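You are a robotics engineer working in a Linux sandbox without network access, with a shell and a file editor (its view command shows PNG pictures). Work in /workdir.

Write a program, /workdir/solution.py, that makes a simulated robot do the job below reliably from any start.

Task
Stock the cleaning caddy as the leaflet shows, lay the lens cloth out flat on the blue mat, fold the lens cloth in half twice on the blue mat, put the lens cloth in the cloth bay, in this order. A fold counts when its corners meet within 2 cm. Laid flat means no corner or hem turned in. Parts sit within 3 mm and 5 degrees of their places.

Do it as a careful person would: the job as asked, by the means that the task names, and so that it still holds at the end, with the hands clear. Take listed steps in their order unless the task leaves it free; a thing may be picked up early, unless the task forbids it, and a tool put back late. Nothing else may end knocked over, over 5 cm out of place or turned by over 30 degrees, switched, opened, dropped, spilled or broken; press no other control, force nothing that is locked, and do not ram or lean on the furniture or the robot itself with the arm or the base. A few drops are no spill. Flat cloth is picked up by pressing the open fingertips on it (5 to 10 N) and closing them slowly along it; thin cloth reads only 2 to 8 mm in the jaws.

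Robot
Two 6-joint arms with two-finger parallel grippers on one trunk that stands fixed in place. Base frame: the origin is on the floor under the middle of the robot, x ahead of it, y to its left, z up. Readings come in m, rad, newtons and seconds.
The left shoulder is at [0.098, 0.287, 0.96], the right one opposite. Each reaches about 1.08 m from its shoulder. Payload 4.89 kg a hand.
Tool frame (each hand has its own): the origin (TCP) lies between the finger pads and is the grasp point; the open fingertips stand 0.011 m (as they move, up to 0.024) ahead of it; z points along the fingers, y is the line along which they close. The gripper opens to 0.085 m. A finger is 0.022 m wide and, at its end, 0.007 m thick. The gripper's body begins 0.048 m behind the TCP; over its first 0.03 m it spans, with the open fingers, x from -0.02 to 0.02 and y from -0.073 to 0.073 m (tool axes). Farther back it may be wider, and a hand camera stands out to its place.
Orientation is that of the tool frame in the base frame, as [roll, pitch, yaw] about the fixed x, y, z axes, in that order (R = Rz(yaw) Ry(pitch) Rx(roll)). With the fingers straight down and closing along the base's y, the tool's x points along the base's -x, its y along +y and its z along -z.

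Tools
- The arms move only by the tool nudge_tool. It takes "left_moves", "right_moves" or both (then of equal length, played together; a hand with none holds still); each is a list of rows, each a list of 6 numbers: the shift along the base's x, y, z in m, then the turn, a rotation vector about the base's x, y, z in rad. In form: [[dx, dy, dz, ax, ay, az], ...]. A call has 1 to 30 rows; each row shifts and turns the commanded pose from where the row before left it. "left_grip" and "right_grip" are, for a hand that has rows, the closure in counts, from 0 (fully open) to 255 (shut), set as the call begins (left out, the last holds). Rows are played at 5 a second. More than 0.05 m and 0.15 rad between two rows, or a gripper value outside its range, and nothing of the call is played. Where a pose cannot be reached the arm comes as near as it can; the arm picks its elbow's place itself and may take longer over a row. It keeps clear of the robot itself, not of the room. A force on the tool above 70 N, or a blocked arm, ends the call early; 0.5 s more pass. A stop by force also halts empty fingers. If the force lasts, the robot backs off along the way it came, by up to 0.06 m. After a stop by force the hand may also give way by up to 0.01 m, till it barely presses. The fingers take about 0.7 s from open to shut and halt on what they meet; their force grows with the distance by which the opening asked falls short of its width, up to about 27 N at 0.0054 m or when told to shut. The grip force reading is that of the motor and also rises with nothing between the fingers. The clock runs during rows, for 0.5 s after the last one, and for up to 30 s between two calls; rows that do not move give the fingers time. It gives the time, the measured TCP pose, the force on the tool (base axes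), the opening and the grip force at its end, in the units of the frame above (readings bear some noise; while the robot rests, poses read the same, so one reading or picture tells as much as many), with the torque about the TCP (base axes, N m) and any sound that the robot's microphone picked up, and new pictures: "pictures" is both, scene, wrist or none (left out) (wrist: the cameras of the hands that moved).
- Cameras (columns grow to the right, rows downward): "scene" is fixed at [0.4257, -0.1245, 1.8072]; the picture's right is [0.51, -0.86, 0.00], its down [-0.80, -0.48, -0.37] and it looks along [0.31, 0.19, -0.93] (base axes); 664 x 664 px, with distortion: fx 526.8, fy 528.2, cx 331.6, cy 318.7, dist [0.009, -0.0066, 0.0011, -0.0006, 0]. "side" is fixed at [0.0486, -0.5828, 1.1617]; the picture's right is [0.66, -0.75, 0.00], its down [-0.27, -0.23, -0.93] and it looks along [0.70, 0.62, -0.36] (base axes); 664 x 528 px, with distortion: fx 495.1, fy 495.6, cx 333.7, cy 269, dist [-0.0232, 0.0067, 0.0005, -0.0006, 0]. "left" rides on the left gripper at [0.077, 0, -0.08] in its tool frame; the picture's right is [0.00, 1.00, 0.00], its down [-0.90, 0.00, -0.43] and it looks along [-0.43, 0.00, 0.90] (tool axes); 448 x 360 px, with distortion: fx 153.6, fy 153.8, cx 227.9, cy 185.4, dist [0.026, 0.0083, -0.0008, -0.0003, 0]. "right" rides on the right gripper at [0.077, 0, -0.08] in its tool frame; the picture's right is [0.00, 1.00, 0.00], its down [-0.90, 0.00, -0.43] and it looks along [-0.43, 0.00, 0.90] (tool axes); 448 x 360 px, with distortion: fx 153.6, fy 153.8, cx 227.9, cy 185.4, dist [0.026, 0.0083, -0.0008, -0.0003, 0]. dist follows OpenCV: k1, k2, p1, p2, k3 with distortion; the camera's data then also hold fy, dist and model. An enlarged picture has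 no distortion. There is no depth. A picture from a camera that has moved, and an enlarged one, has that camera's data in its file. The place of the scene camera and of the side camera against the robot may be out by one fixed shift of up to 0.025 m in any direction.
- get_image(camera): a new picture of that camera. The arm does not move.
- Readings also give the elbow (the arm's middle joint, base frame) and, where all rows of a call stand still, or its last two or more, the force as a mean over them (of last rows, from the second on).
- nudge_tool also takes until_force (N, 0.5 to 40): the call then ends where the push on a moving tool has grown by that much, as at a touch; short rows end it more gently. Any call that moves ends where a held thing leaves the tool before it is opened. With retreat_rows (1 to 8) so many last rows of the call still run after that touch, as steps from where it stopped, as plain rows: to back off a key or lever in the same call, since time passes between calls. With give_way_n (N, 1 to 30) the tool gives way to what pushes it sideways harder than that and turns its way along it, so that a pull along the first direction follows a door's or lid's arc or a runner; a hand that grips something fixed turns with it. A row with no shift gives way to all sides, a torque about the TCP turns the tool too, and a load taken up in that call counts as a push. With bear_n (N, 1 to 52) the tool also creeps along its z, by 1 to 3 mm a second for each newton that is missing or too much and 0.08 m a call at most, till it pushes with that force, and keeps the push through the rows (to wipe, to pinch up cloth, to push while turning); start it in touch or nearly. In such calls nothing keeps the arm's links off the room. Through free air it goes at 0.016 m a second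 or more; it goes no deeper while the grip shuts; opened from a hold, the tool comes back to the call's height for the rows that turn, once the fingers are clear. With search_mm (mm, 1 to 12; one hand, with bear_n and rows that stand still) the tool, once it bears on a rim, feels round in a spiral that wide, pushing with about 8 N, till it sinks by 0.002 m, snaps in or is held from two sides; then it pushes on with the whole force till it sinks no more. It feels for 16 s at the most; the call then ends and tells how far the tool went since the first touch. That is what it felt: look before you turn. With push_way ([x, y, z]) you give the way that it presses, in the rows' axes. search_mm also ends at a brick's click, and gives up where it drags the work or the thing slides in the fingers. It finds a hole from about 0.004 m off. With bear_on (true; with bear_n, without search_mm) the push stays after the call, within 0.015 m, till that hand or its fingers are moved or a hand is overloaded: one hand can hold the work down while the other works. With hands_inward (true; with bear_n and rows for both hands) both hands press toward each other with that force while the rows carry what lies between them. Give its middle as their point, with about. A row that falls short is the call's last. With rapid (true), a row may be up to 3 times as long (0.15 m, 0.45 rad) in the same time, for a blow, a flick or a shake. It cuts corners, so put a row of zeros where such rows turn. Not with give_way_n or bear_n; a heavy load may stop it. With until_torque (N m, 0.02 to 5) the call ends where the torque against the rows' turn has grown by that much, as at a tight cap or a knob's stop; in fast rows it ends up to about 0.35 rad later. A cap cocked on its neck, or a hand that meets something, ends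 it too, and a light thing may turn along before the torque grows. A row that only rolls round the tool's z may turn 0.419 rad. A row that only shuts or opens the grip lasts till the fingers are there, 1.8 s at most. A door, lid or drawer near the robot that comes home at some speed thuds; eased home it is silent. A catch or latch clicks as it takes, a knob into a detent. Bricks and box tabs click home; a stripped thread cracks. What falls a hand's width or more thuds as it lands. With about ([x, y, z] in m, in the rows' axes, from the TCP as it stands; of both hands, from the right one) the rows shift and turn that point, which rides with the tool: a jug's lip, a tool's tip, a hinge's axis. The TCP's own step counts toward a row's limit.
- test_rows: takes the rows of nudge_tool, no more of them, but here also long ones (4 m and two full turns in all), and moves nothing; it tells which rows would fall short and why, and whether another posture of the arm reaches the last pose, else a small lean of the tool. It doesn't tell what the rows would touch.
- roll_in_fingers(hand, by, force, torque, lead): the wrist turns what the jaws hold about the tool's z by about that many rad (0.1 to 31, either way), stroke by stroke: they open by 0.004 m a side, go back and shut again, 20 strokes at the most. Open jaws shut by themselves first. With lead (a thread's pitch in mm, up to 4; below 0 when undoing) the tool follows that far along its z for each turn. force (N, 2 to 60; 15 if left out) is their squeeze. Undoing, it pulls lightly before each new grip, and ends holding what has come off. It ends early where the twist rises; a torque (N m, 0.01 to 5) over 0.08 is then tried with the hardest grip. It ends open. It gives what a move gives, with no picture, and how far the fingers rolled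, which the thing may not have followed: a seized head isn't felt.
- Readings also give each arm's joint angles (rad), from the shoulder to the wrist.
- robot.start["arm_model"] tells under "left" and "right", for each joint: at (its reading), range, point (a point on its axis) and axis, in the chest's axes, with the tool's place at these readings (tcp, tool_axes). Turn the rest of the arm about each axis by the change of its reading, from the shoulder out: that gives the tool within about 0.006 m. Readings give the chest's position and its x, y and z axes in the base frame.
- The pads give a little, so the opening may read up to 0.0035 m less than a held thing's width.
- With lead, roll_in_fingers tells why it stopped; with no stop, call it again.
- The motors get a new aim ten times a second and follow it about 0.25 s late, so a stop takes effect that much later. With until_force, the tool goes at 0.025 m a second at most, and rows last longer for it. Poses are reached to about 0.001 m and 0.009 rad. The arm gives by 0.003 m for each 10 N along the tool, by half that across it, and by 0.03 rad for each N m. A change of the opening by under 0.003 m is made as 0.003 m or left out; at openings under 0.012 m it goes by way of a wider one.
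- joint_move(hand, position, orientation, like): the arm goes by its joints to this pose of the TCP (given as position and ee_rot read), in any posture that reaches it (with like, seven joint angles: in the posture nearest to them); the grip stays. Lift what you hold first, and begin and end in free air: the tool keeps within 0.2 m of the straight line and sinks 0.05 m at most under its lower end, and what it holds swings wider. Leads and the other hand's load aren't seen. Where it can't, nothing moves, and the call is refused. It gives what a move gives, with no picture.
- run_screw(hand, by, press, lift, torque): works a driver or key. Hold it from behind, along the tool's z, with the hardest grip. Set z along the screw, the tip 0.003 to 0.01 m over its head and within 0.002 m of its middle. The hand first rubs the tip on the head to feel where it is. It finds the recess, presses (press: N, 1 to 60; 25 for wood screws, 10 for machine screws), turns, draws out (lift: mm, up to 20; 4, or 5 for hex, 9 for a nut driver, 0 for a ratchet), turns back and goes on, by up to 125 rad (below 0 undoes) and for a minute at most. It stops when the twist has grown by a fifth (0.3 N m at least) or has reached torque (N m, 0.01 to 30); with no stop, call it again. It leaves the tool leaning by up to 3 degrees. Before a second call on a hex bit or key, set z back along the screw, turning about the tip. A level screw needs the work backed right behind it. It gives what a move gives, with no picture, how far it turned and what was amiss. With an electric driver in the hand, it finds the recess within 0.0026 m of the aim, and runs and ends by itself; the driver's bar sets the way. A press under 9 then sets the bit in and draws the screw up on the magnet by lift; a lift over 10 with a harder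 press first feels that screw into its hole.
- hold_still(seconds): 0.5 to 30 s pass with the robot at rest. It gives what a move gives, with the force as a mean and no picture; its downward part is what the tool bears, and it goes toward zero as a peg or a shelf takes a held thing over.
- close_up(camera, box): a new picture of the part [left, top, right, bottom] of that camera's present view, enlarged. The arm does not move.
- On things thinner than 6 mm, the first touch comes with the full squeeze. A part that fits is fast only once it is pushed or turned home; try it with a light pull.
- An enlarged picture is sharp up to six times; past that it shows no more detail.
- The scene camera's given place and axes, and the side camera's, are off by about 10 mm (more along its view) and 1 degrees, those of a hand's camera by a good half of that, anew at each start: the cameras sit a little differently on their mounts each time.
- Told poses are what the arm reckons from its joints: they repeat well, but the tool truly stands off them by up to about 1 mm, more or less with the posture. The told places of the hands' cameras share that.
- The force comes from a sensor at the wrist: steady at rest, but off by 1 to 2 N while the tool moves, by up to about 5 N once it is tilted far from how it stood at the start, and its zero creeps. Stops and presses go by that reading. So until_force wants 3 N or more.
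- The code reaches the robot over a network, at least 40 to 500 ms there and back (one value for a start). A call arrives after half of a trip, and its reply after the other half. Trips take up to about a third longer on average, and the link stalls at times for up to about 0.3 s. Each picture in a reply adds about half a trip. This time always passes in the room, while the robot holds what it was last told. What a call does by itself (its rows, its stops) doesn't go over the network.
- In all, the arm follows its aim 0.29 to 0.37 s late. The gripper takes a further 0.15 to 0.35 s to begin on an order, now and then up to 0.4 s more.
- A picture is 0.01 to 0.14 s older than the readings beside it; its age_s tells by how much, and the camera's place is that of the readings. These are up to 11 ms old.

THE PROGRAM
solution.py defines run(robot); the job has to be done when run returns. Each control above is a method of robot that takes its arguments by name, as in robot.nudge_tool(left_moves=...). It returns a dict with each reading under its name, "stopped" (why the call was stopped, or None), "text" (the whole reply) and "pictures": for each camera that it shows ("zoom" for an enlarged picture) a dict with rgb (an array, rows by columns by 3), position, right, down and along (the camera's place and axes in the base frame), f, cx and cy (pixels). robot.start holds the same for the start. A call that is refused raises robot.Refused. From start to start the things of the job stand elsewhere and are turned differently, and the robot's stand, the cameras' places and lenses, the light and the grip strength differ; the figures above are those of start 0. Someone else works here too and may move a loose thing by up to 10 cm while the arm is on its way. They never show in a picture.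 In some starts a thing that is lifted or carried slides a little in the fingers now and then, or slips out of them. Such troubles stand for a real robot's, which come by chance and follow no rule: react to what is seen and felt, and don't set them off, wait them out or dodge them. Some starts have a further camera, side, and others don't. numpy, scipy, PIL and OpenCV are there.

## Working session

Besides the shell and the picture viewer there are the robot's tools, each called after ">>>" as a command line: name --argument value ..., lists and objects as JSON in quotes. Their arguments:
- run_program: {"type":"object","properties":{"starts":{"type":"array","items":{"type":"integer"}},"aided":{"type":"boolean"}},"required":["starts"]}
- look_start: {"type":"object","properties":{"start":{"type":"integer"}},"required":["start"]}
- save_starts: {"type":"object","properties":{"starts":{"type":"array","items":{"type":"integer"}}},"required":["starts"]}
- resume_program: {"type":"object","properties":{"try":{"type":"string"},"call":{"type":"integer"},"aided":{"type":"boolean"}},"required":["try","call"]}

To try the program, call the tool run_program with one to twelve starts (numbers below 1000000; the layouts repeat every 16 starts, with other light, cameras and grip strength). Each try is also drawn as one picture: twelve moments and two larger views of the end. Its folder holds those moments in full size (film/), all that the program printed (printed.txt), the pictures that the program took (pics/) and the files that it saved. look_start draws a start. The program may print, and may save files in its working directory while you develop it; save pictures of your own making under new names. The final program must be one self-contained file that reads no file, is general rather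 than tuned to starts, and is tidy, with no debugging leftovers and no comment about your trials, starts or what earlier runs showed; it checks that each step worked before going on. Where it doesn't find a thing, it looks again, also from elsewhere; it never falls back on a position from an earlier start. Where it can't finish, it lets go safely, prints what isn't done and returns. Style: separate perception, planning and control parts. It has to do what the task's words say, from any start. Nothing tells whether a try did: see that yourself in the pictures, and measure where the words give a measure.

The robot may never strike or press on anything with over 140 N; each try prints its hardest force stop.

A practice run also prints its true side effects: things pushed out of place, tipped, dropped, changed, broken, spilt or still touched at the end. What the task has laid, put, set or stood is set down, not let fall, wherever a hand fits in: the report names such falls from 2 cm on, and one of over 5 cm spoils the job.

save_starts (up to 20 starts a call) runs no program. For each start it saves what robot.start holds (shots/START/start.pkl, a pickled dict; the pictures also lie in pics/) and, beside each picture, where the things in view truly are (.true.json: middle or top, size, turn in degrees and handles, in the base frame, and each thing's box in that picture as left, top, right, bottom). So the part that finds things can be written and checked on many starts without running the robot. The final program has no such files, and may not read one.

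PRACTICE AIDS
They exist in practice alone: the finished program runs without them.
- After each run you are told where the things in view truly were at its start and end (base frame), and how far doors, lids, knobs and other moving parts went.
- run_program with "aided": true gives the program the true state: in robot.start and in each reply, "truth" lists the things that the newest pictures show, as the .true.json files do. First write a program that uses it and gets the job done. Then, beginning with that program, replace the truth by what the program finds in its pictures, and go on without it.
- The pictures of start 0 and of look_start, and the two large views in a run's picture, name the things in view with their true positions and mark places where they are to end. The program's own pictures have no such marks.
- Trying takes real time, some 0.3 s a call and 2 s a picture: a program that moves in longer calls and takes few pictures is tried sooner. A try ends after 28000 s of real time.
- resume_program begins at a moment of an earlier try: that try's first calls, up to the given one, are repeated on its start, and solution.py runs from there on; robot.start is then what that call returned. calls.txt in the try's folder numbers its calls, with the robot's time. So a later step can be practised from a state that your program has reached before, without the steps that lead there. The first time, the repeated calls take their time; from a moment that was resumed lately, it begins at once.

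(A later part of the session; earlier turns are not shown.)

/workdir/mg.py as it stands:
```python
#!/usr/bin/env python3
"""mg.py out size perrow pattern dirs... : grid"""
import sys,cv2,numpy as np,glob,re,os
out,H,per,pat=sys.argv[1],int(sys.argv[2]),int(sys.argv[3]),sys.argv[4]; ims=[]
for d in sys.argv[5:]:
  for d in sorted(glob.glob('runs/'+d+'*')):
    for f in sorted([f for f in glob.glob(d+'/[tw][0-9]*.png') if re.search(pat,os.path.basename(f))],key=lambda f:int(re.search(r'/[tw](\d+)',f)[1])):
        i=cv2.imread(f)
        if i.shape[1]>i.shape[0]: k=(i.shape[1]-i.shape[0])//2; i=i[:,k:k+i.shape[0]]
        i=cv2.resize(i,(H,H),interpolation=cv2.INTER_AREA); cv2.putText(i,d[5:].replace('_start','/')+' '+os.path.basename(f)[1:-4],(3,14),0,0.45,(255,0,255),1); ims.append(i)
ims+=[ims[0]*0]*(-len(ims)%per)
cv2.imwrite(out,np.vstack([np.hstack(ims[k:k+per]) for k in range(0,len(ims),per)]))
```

View /workdir/v/a.png

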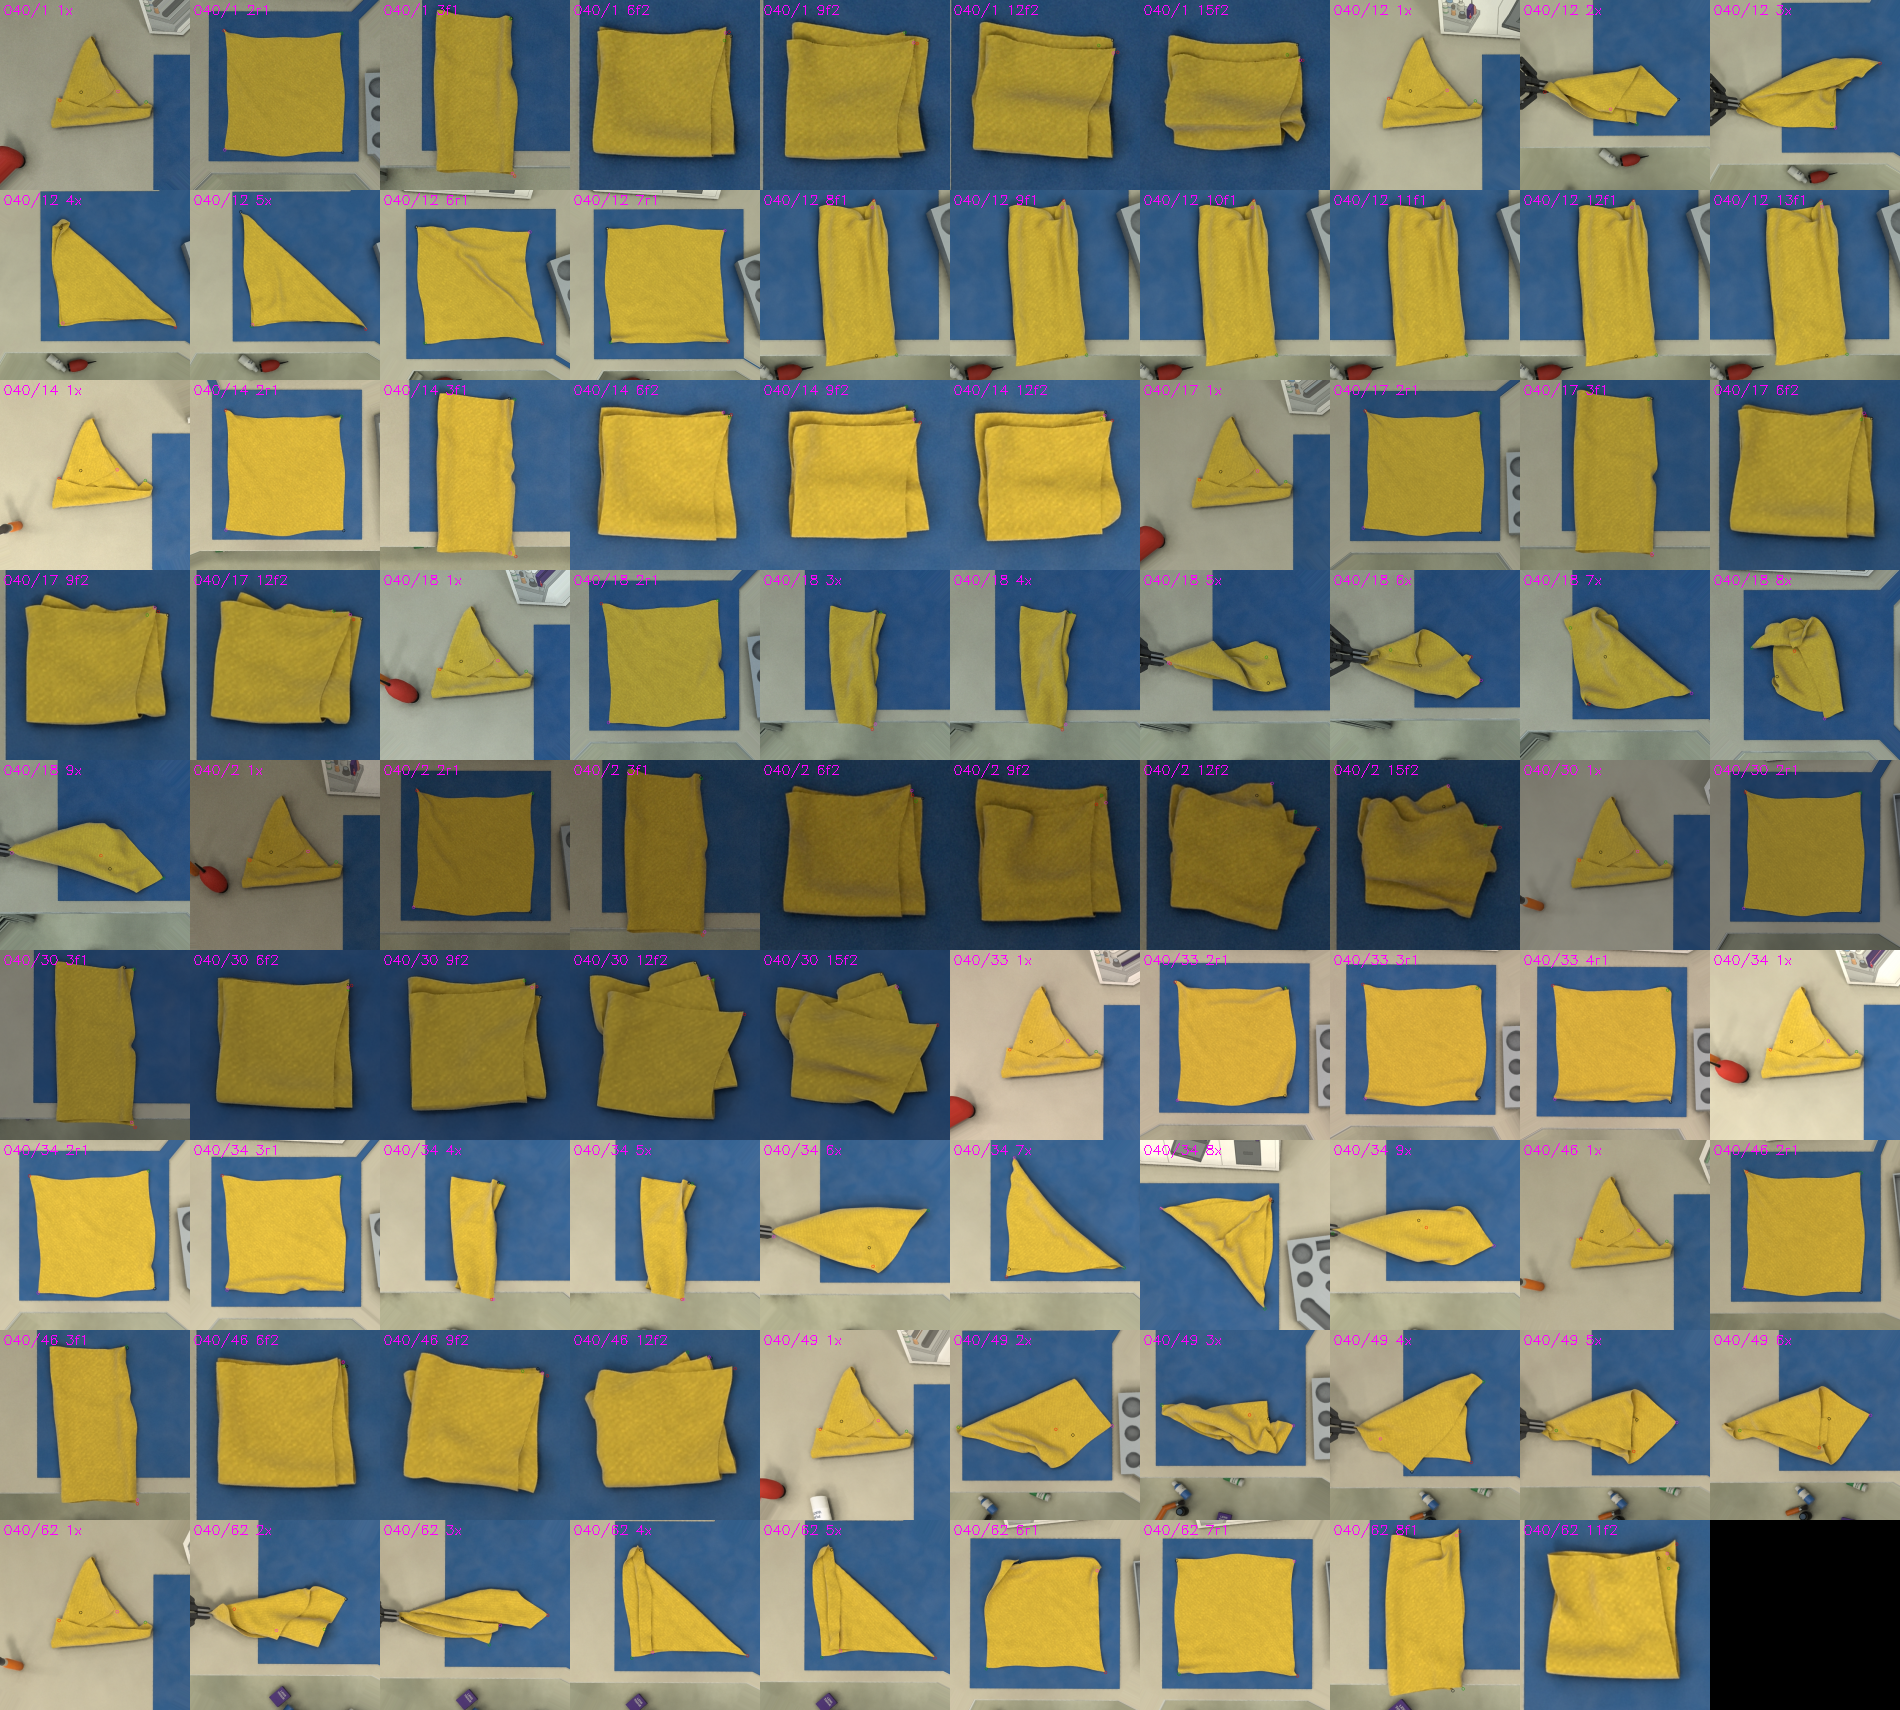

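```bash
cd /workdir && for n in 18 34; do echo "== $n"; grep -n -A12 'r1 spread' runs/040_start$n/log.txt | head -34 | cut -c1-200; done; for n in 33 49 14; do echo "== $n"; grep -v '^  *\[ *0\.' runs/040_start$n/log.txt | head -60 | cut -c1-170 | grep -v corners; done
```

```text
== 18
28:[92 155] r1 spread 0.933 open 0.99 chords [0.294 0.291 0.298 0.292] size [0.294 0.319] flat True
29-GAP r1   D-A (-301 -18   0) C-B (-296 -17   0)
30-span [ 0.7148 -0.0858  0.7445] 1.62 0.266 True [array([-0.,  0.]), array([0., 0.])]
31-   unmoved 1.00 0.00
32-PINCH [0.0096, 0.0023] Dl[-5 13 15] Cr[  0 -12   1]
33-   seen left A landed [-14.  19.  -4.] err [ 9. -0.  4.]
34-   seen right B landed [-11.  -1.  -2.] err [ -5. -11.   2.]
35-[114 192] x spread 0.364 open 0.41 chords [0.288 0.137 0.291 0.087] size [0.139 0.298] flat False
36-[117 194] x spread 0.365 open 0.41 chords [0.289 0.138 0.292 0.087] size [0.139 0.299] flat False
37-PINCH [0.0032] Al[ -8  -6 -14] Dl[6 2 8]
38-[130 222] x spread 0.257 open 0.29 chords [0.106 0.161 0.125 0.273] size [0.117 0.313] flat False
39-tail [ 0.739  -0.0717  0.7445] 0.30173543371227746
40-PINCH [0.0035] Cl[  5  32 -19]
== 34
25:[84 145] r1 spread 0.950 open 1.0 chords [0.296 0.297 0.295 0.291] size [0.304 0.318] flat True
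26-GAP r1   D-A (-296 -22   0) C-B (-297 -16  -2)
27-span [ 0.7108 -0.0819  0.7437] 1.60 0.262 True [array([-0.,  0.]), array([0., 0.])]
28-   unmoved 1.00 0.00
29-PINCH [0.0023, 0.0023] Dl[-1 15  1] Cr[  0 -15  -1]
30:[102 177] r1 spread 0.921 open 0.98 chords [0.287 0.298 0.283 0.295] size [0.303 0.307] flat True
31-GAP r1   D-A (-289 -13   1) C-B (-291  -6  -2)
32-span [ 0.7334 -0.076   0.7437] 1.56 0.267 True [array([0., 0.]), array([0., 0.])]
33-   unmoved 0.91 0.00
34-PINCH [0.0023, 0.0023] Dl[ 0 16  0] Cr[ -1 -12  -1]
35-   seen left A landed [-13.  22.  -4.] err [7. 0. 4.]
36-   seen right B landed [-16.  -3.  -1.] err [-3. -8.  1.]
37-[124 216] x spread 0.347 open 0.38 chords [0.285 0.135 0.275 0.099] size [0.136 0.3  ] flat False
38-[127 217] x spread 0.349 open 0.38 chords [0.285 0.135 0.277 0.099] size [0.136 0.301] flat False
39-PINCH [0.0023] Al[-14  -2 -13] Dl[ -9 -13 -12]
40-[140 249] x spread 0.409 open 0.45 chords [0.223 0.173 0.286 0.198] size [0.162 0.385] flat False
41-tail [ 0.8621 -0.1537  0.7437] 0.38379945157916906
42-PINCH [0.0021] Br[  5 -11  10]
== 33
({}, [{'th': 0.6, 'ins': 0.025, 'w3': 0.045, 'dz3': -0.001}, {'lift3': 0.012, 'dz3': -0.001, 'ins': 0.035}, {'dz3': -0.002}])
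edge -0.22049999999999992
[44 74] x spread 0.312 open 0.35 chords [0.039 0.231 0.248 0.228] size [0.226 0.248] flat False
   squeeze left 0.0030 [0.8868 0.2965 0.752 ] 0.0
   squeeze left 0.0042 [0.8862 0.296  0.75  ] 0.0027
PINCH [0.0027] Al[11 10 -3]
   squeeze right 0.0060 [0.7685 0.0836 0.7525] 0.0
   squeeze right 0.0072 [0.7691 0.0841 0.7503] 0.0
   squeeze right 0.0084 [0.7686 0.0845 0.7493] 0.0
   squeeze right 0.0096 [0.7691 0.0836 0.7487] 0.0
   squeeze right 0.0108 [0.7686 0.0843 0.747 ] 0.0
   squeeze right 0.0120 [0.7685 0.0845 0.746 ] 0.0
   squeeze right 0.0132 [0.769  0.0831 0.7442] 0.0
PINCH [0.002] Br[19 -9 -2]
taut 0.289 [0.0027, 0.0024]
[109 227] hang cloth [[0.708, 0.03, 1.069], [0.697, -0.252, 1.072], [0.665, -0.262, 0.814], [0.668, 0.022, 0.815]] 0.13 1.084
[117 243] r1 spread 0.900 open 0.94 chords [0.267 0.283 0.299 0.272] size [0.299 0.315] flat False
GAP r1   D-A (-299  -6  -6) C-B (-273   1  -8)
span [ 0.6715 -0.1221  0.7442] 1.62 0.244 True [array([-0.,  0.]), array([0., 0.])]
   unmoved 1.00 0.00
PINCH [0.0024, 0.0024] Dl[-1 15 -2] Cr[  1 -21   1]
[135 279] r1 spread 0.933 open 0.99 chords [0.279 0.294 0.282 0.283] size [0.307 0.307] flat False
GAP r1   D-A (-289  -5   0) C-B (-276  -4 -11)
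span [ 0.6735 -0.1288  0.7442] 1.55 0.245 True [array([0., 0.]), array([0., 0.])]
   unmoved 0.97 0.00
PINCH [0.0024, 0.0024] Dl[-1 19 -1] Cr[ -6 -28   6]
[153 314] r1 spread 0.910 open 0.96 chords [0.278 0.293 0.281 0.291] size [0.291 0.309] flat False
GAP r1   D-A (-287  -5  -1) C-B (-283  -8  -5)
span [ 0.6816 -0.1327  0.7442] 1.57 0.261 True [array([-0.,  0.]), array([0., 0.])]
   unmoved 0.93 0.00
PINCH [0.0024, 0.0027] Dl[-1 20 -1] Cr[  0 -15  11]
TROUBLE time
== 49
   [20 29] stopped: stopped in row 4 (left hand): the held thing left the tool; the commanded pose is now the measured o
({}, [{'th': 1.0, 'ins': 0.035, 'w3': 0.035, 'dz3': -0.001}, {'dz3': -0.002}, {}])
edge -0.21899999999999992
[44 64] x spread 0.314 open 0.35 chords [0.041 0.232 0.247 0.228] size [0.227 0.248] flat False
   squeeze left 0.0030 [0.885  0.2974 0.7515] 0.0
   squeeze left 0.0042 [0.8861 0.2982 0.7496] 0.0015
   squeeze left 0.0054 [0.8862 0.298  0.7491] 0.0021
PINCH [0.0021] Al[-3 12 -6]
     [1.0204 0.2409 0.7448] in 176 ang 99 notch 0.55 side -1 [0.0029 0.0963] C 
   squeeze right 0.0060 [0.7838 0.0782 0.7491] 0.0021
PINCH [0.0021] Br[-5  1 -7]
taut 0.281 [0.0011, 0.0011]
[84 161] hang cloth [[0.701, 0.025, 1.056], [0.698, -0.273, 1.068], [0.684, -0.26, 0.79], [0.662, 0.016, 0.799]] 0.1 1.085
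   [85 166] stopped: stopped in row 21 (left hand): the held thing left the tool; the commanded pose is now the measured 
follow stopped in row 21 (left hand): the held thing left the tool;
[96 195] x spread 0.478 open 0.51 chords [0.148 0.321 0.268 0.176] size [0.189 0.366] flat False
PINCH [0.0021]
[110 223] x spread 0.279 open 0.32 chords [0.093 0.262 0.251 0.127] size [0.131 0.328] flat False
PINCH [0.0032]
[123 251] x spread 0.462 open 0.5 chords [0.219 0.325 0.177 0.149] size [0.207 0.338] flat False
tail [ 0.8685 -0.1357  0.7448] 0.3334845156707047
PINCH [0.0025] Bl[  4 -19 -10]
[137 284] x spread 0.384 open 0.42 chords [0.131 0.257 0.235 0.156] size [0.182 0.315] flat False
tail [ 0.7638 -0.1476  0.7448] 0.32283652894790693
   [143 298] stopped: stopped in row 2 (right hand): the held thing left the tool; the commanded pose is now the measured 
PINCH [0.0] Dr[  3 -18 -12]
[156 328] x spread 0.430 open 0.47 chords [0.136 0.264 0.287 0.156] size [0.183 0.346] flat False
PINCH [0.0029] Ar[22 12 -5]
TROUBLE time
== 14
({'sweep1': 0.02, 'rel1': 0.05, 'h1': 0.01, 'reach1': (0.016, 0.032)}, [{'ins': 0.042, 'w3': 0.05, 'dz3': -0.001}, {}, {'th': 1.0, 'ins': 0.035, 'w3': 0.035, 'dz3': -0.00
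edge -0.21999999999999992
[45 61] x spread 0.312 open 0.35 chords [0.24  0.179 0.073 0.248] size [0.216 0.256] flat False
   squeeze left 0.0030 [0.8843 0.3469 0.7519] 0.0
   squeeze left 0.0042 [0.8844 0.346  0.7506] 0.0013
   squeeze left 0.0054 [0.885  0.3473 0.7498] 0.0016
   squeeze left 0.0066 [0.8845 0.346  0.7487] 0.0019
PINCH [0.0019] Al[13 10 -8]
     [1.009  0.2881 0.7442] in 150 ang 75 notch 0.42 side -1 [0.0073 0.0874] C 
   squeeze right 0.0060 [0.7798 0.1316 0.7537] 0.0006
   squeeze right 0.0072 [0.7792 0.1325 0.7515] 0.0
   squeeze right 0.0084 [0.78   0.1316 0.7511] 0.0
   squeeze right 0.0096 [0.7797 0.1329 0.7492] 0.0019
PINCH [0.0019] Br[10  2 -8]
taut 0.289 [0.0019, 0.0019]
[101 188] hang cloth [[0.709, 0.081, 1.064], [0.694, -0.216, 1.068], [0.68, -0.209, 0.795], [0.677, 0.081, 0.804]] 0.1 1.081
[109 204] r1 spread 0.940 open 0.98 chords [0.284 0.29  0.3   0.294] size [0.3   0.317] flat True
GAP r1   D-A (-302  -1   0) C-B (-289  -6   0)
span [ 0.6642 -0.0685  0.7442] 1.58 0.269 True [array([-0.,  0.]), array([0., 0.])]
   unmoved 1.00 0.00
   [115 214] stopped: stopped in row 1 (left hand): the held thing left the tool; the commanded pose is now the measured o
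PINCH [0.0026, 0.0026] Dl[ 0 12  0] Cr[  0 -13  -1]
   seen left A landed [-10. -10.   1.] err [ 4.  4. -1.]
   seen right B landed [-10.  -0.  16.] err [ -1.  -5. -16.]
[131 241] f1 spread 0.463 open 0.5 chords [0.291 0.14  0.295 0.148] size [0.148 0.308] flat False
GAP f1   D-A (  6  11   1) C-B (  2  10  -3)
   overhang [0.0079 0.0117] near err [[5.0, 7.0, 2.0], [-1.0, -4.0, 1.0]] far err [[-3.0, 2.0, -6.0], [-5.0, -8.0, -3.0]]
   unmoved 0.60 0.00
   under [array([ 3. , -2.3,  0.1]), array([ 1.3,  0.2, -1.1])]
PINCH [0.0026, 0.0026] Ar[-14 -20   8] Dr[-12 -13   8]
PINCH [0.0026, 0.0026] Ar[  0 -23  14] Br[ 22 -21 -17] Cr[ 25 -20 -15] Dr[  1 -15  11]
[150 269] f2 spread 0.243 open 0.27 chords [0.139 0.146 0.143 0.156] size [0.151 0.159] flat False
GAP f2   rel B: C (  2   0   1) D (  6   7   7) A (  3  -2  13) zB 1 max xy 9 xyz 13
VARIANT {'ins': 0.042, 'w3': 0.05, 'dz3': -0.001}
   unmoved 0.71 0.00
   in [array([ 1.7, -1.8,  0.6]), array([ 0.5, -0.2, -0.5])]
PINCH [0.0035, 0.0051]
GAP hang rel B: C (  2  -2  -8) D ( 15  -1  15) A ( 17 -10  19) zB 60 max xy 20 xyz 32
[169 304] f2 spread 0.239 open 0.27 chords [0.135 0.14  0.141 0.155] size [0.149 0.159] flat False
GAP f2   rel B: C ( -5  -9   0) D (-15  -9   6) A (-19 -16  10) zB 4 max xy 25 xyz 27
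VARIANT {}
   unmoved 0.96 0.00
   in [array([ 1.2, -1.6,  0.3]), array([ 0.6, -0.5,  0.1])]
PINCH [0.0035, 0.0026]
GAP hang rel B: C (  1  -8  -8) D ( 11 -12  16) A ( 13 -15  20) zB 44 max xy 20 xyz 31
[188 332] f2 spread 0.244 open 0.28 chords [0.12  0.146 0.144 0.151] size [0.148 0.163] flat False
GAP f2   rel B: C (  8  -5   1) D (  4  -4   9) A ( -2 -13  13) zB 1 max xy 13 xyz 18
VARIANT {'th': 1.0, 'ins': 0.035, 'w3': 0.035, 'dz3': -0.001}
   unmoved 0.70 0.00
   in [array([-0.6, -2.6,  6. ]), array([-2.5,  0.4,  5. ])]
PINCH [0.0035, 0.0038]
TROUBLE time
```

```bash
cd /workdir && python3 mg.py v/a.png 400 4 '^t[2-4](f1|r1|x).png' 040_start18 040_start34 040_start33 040_start2
```

```text
(no output)
```

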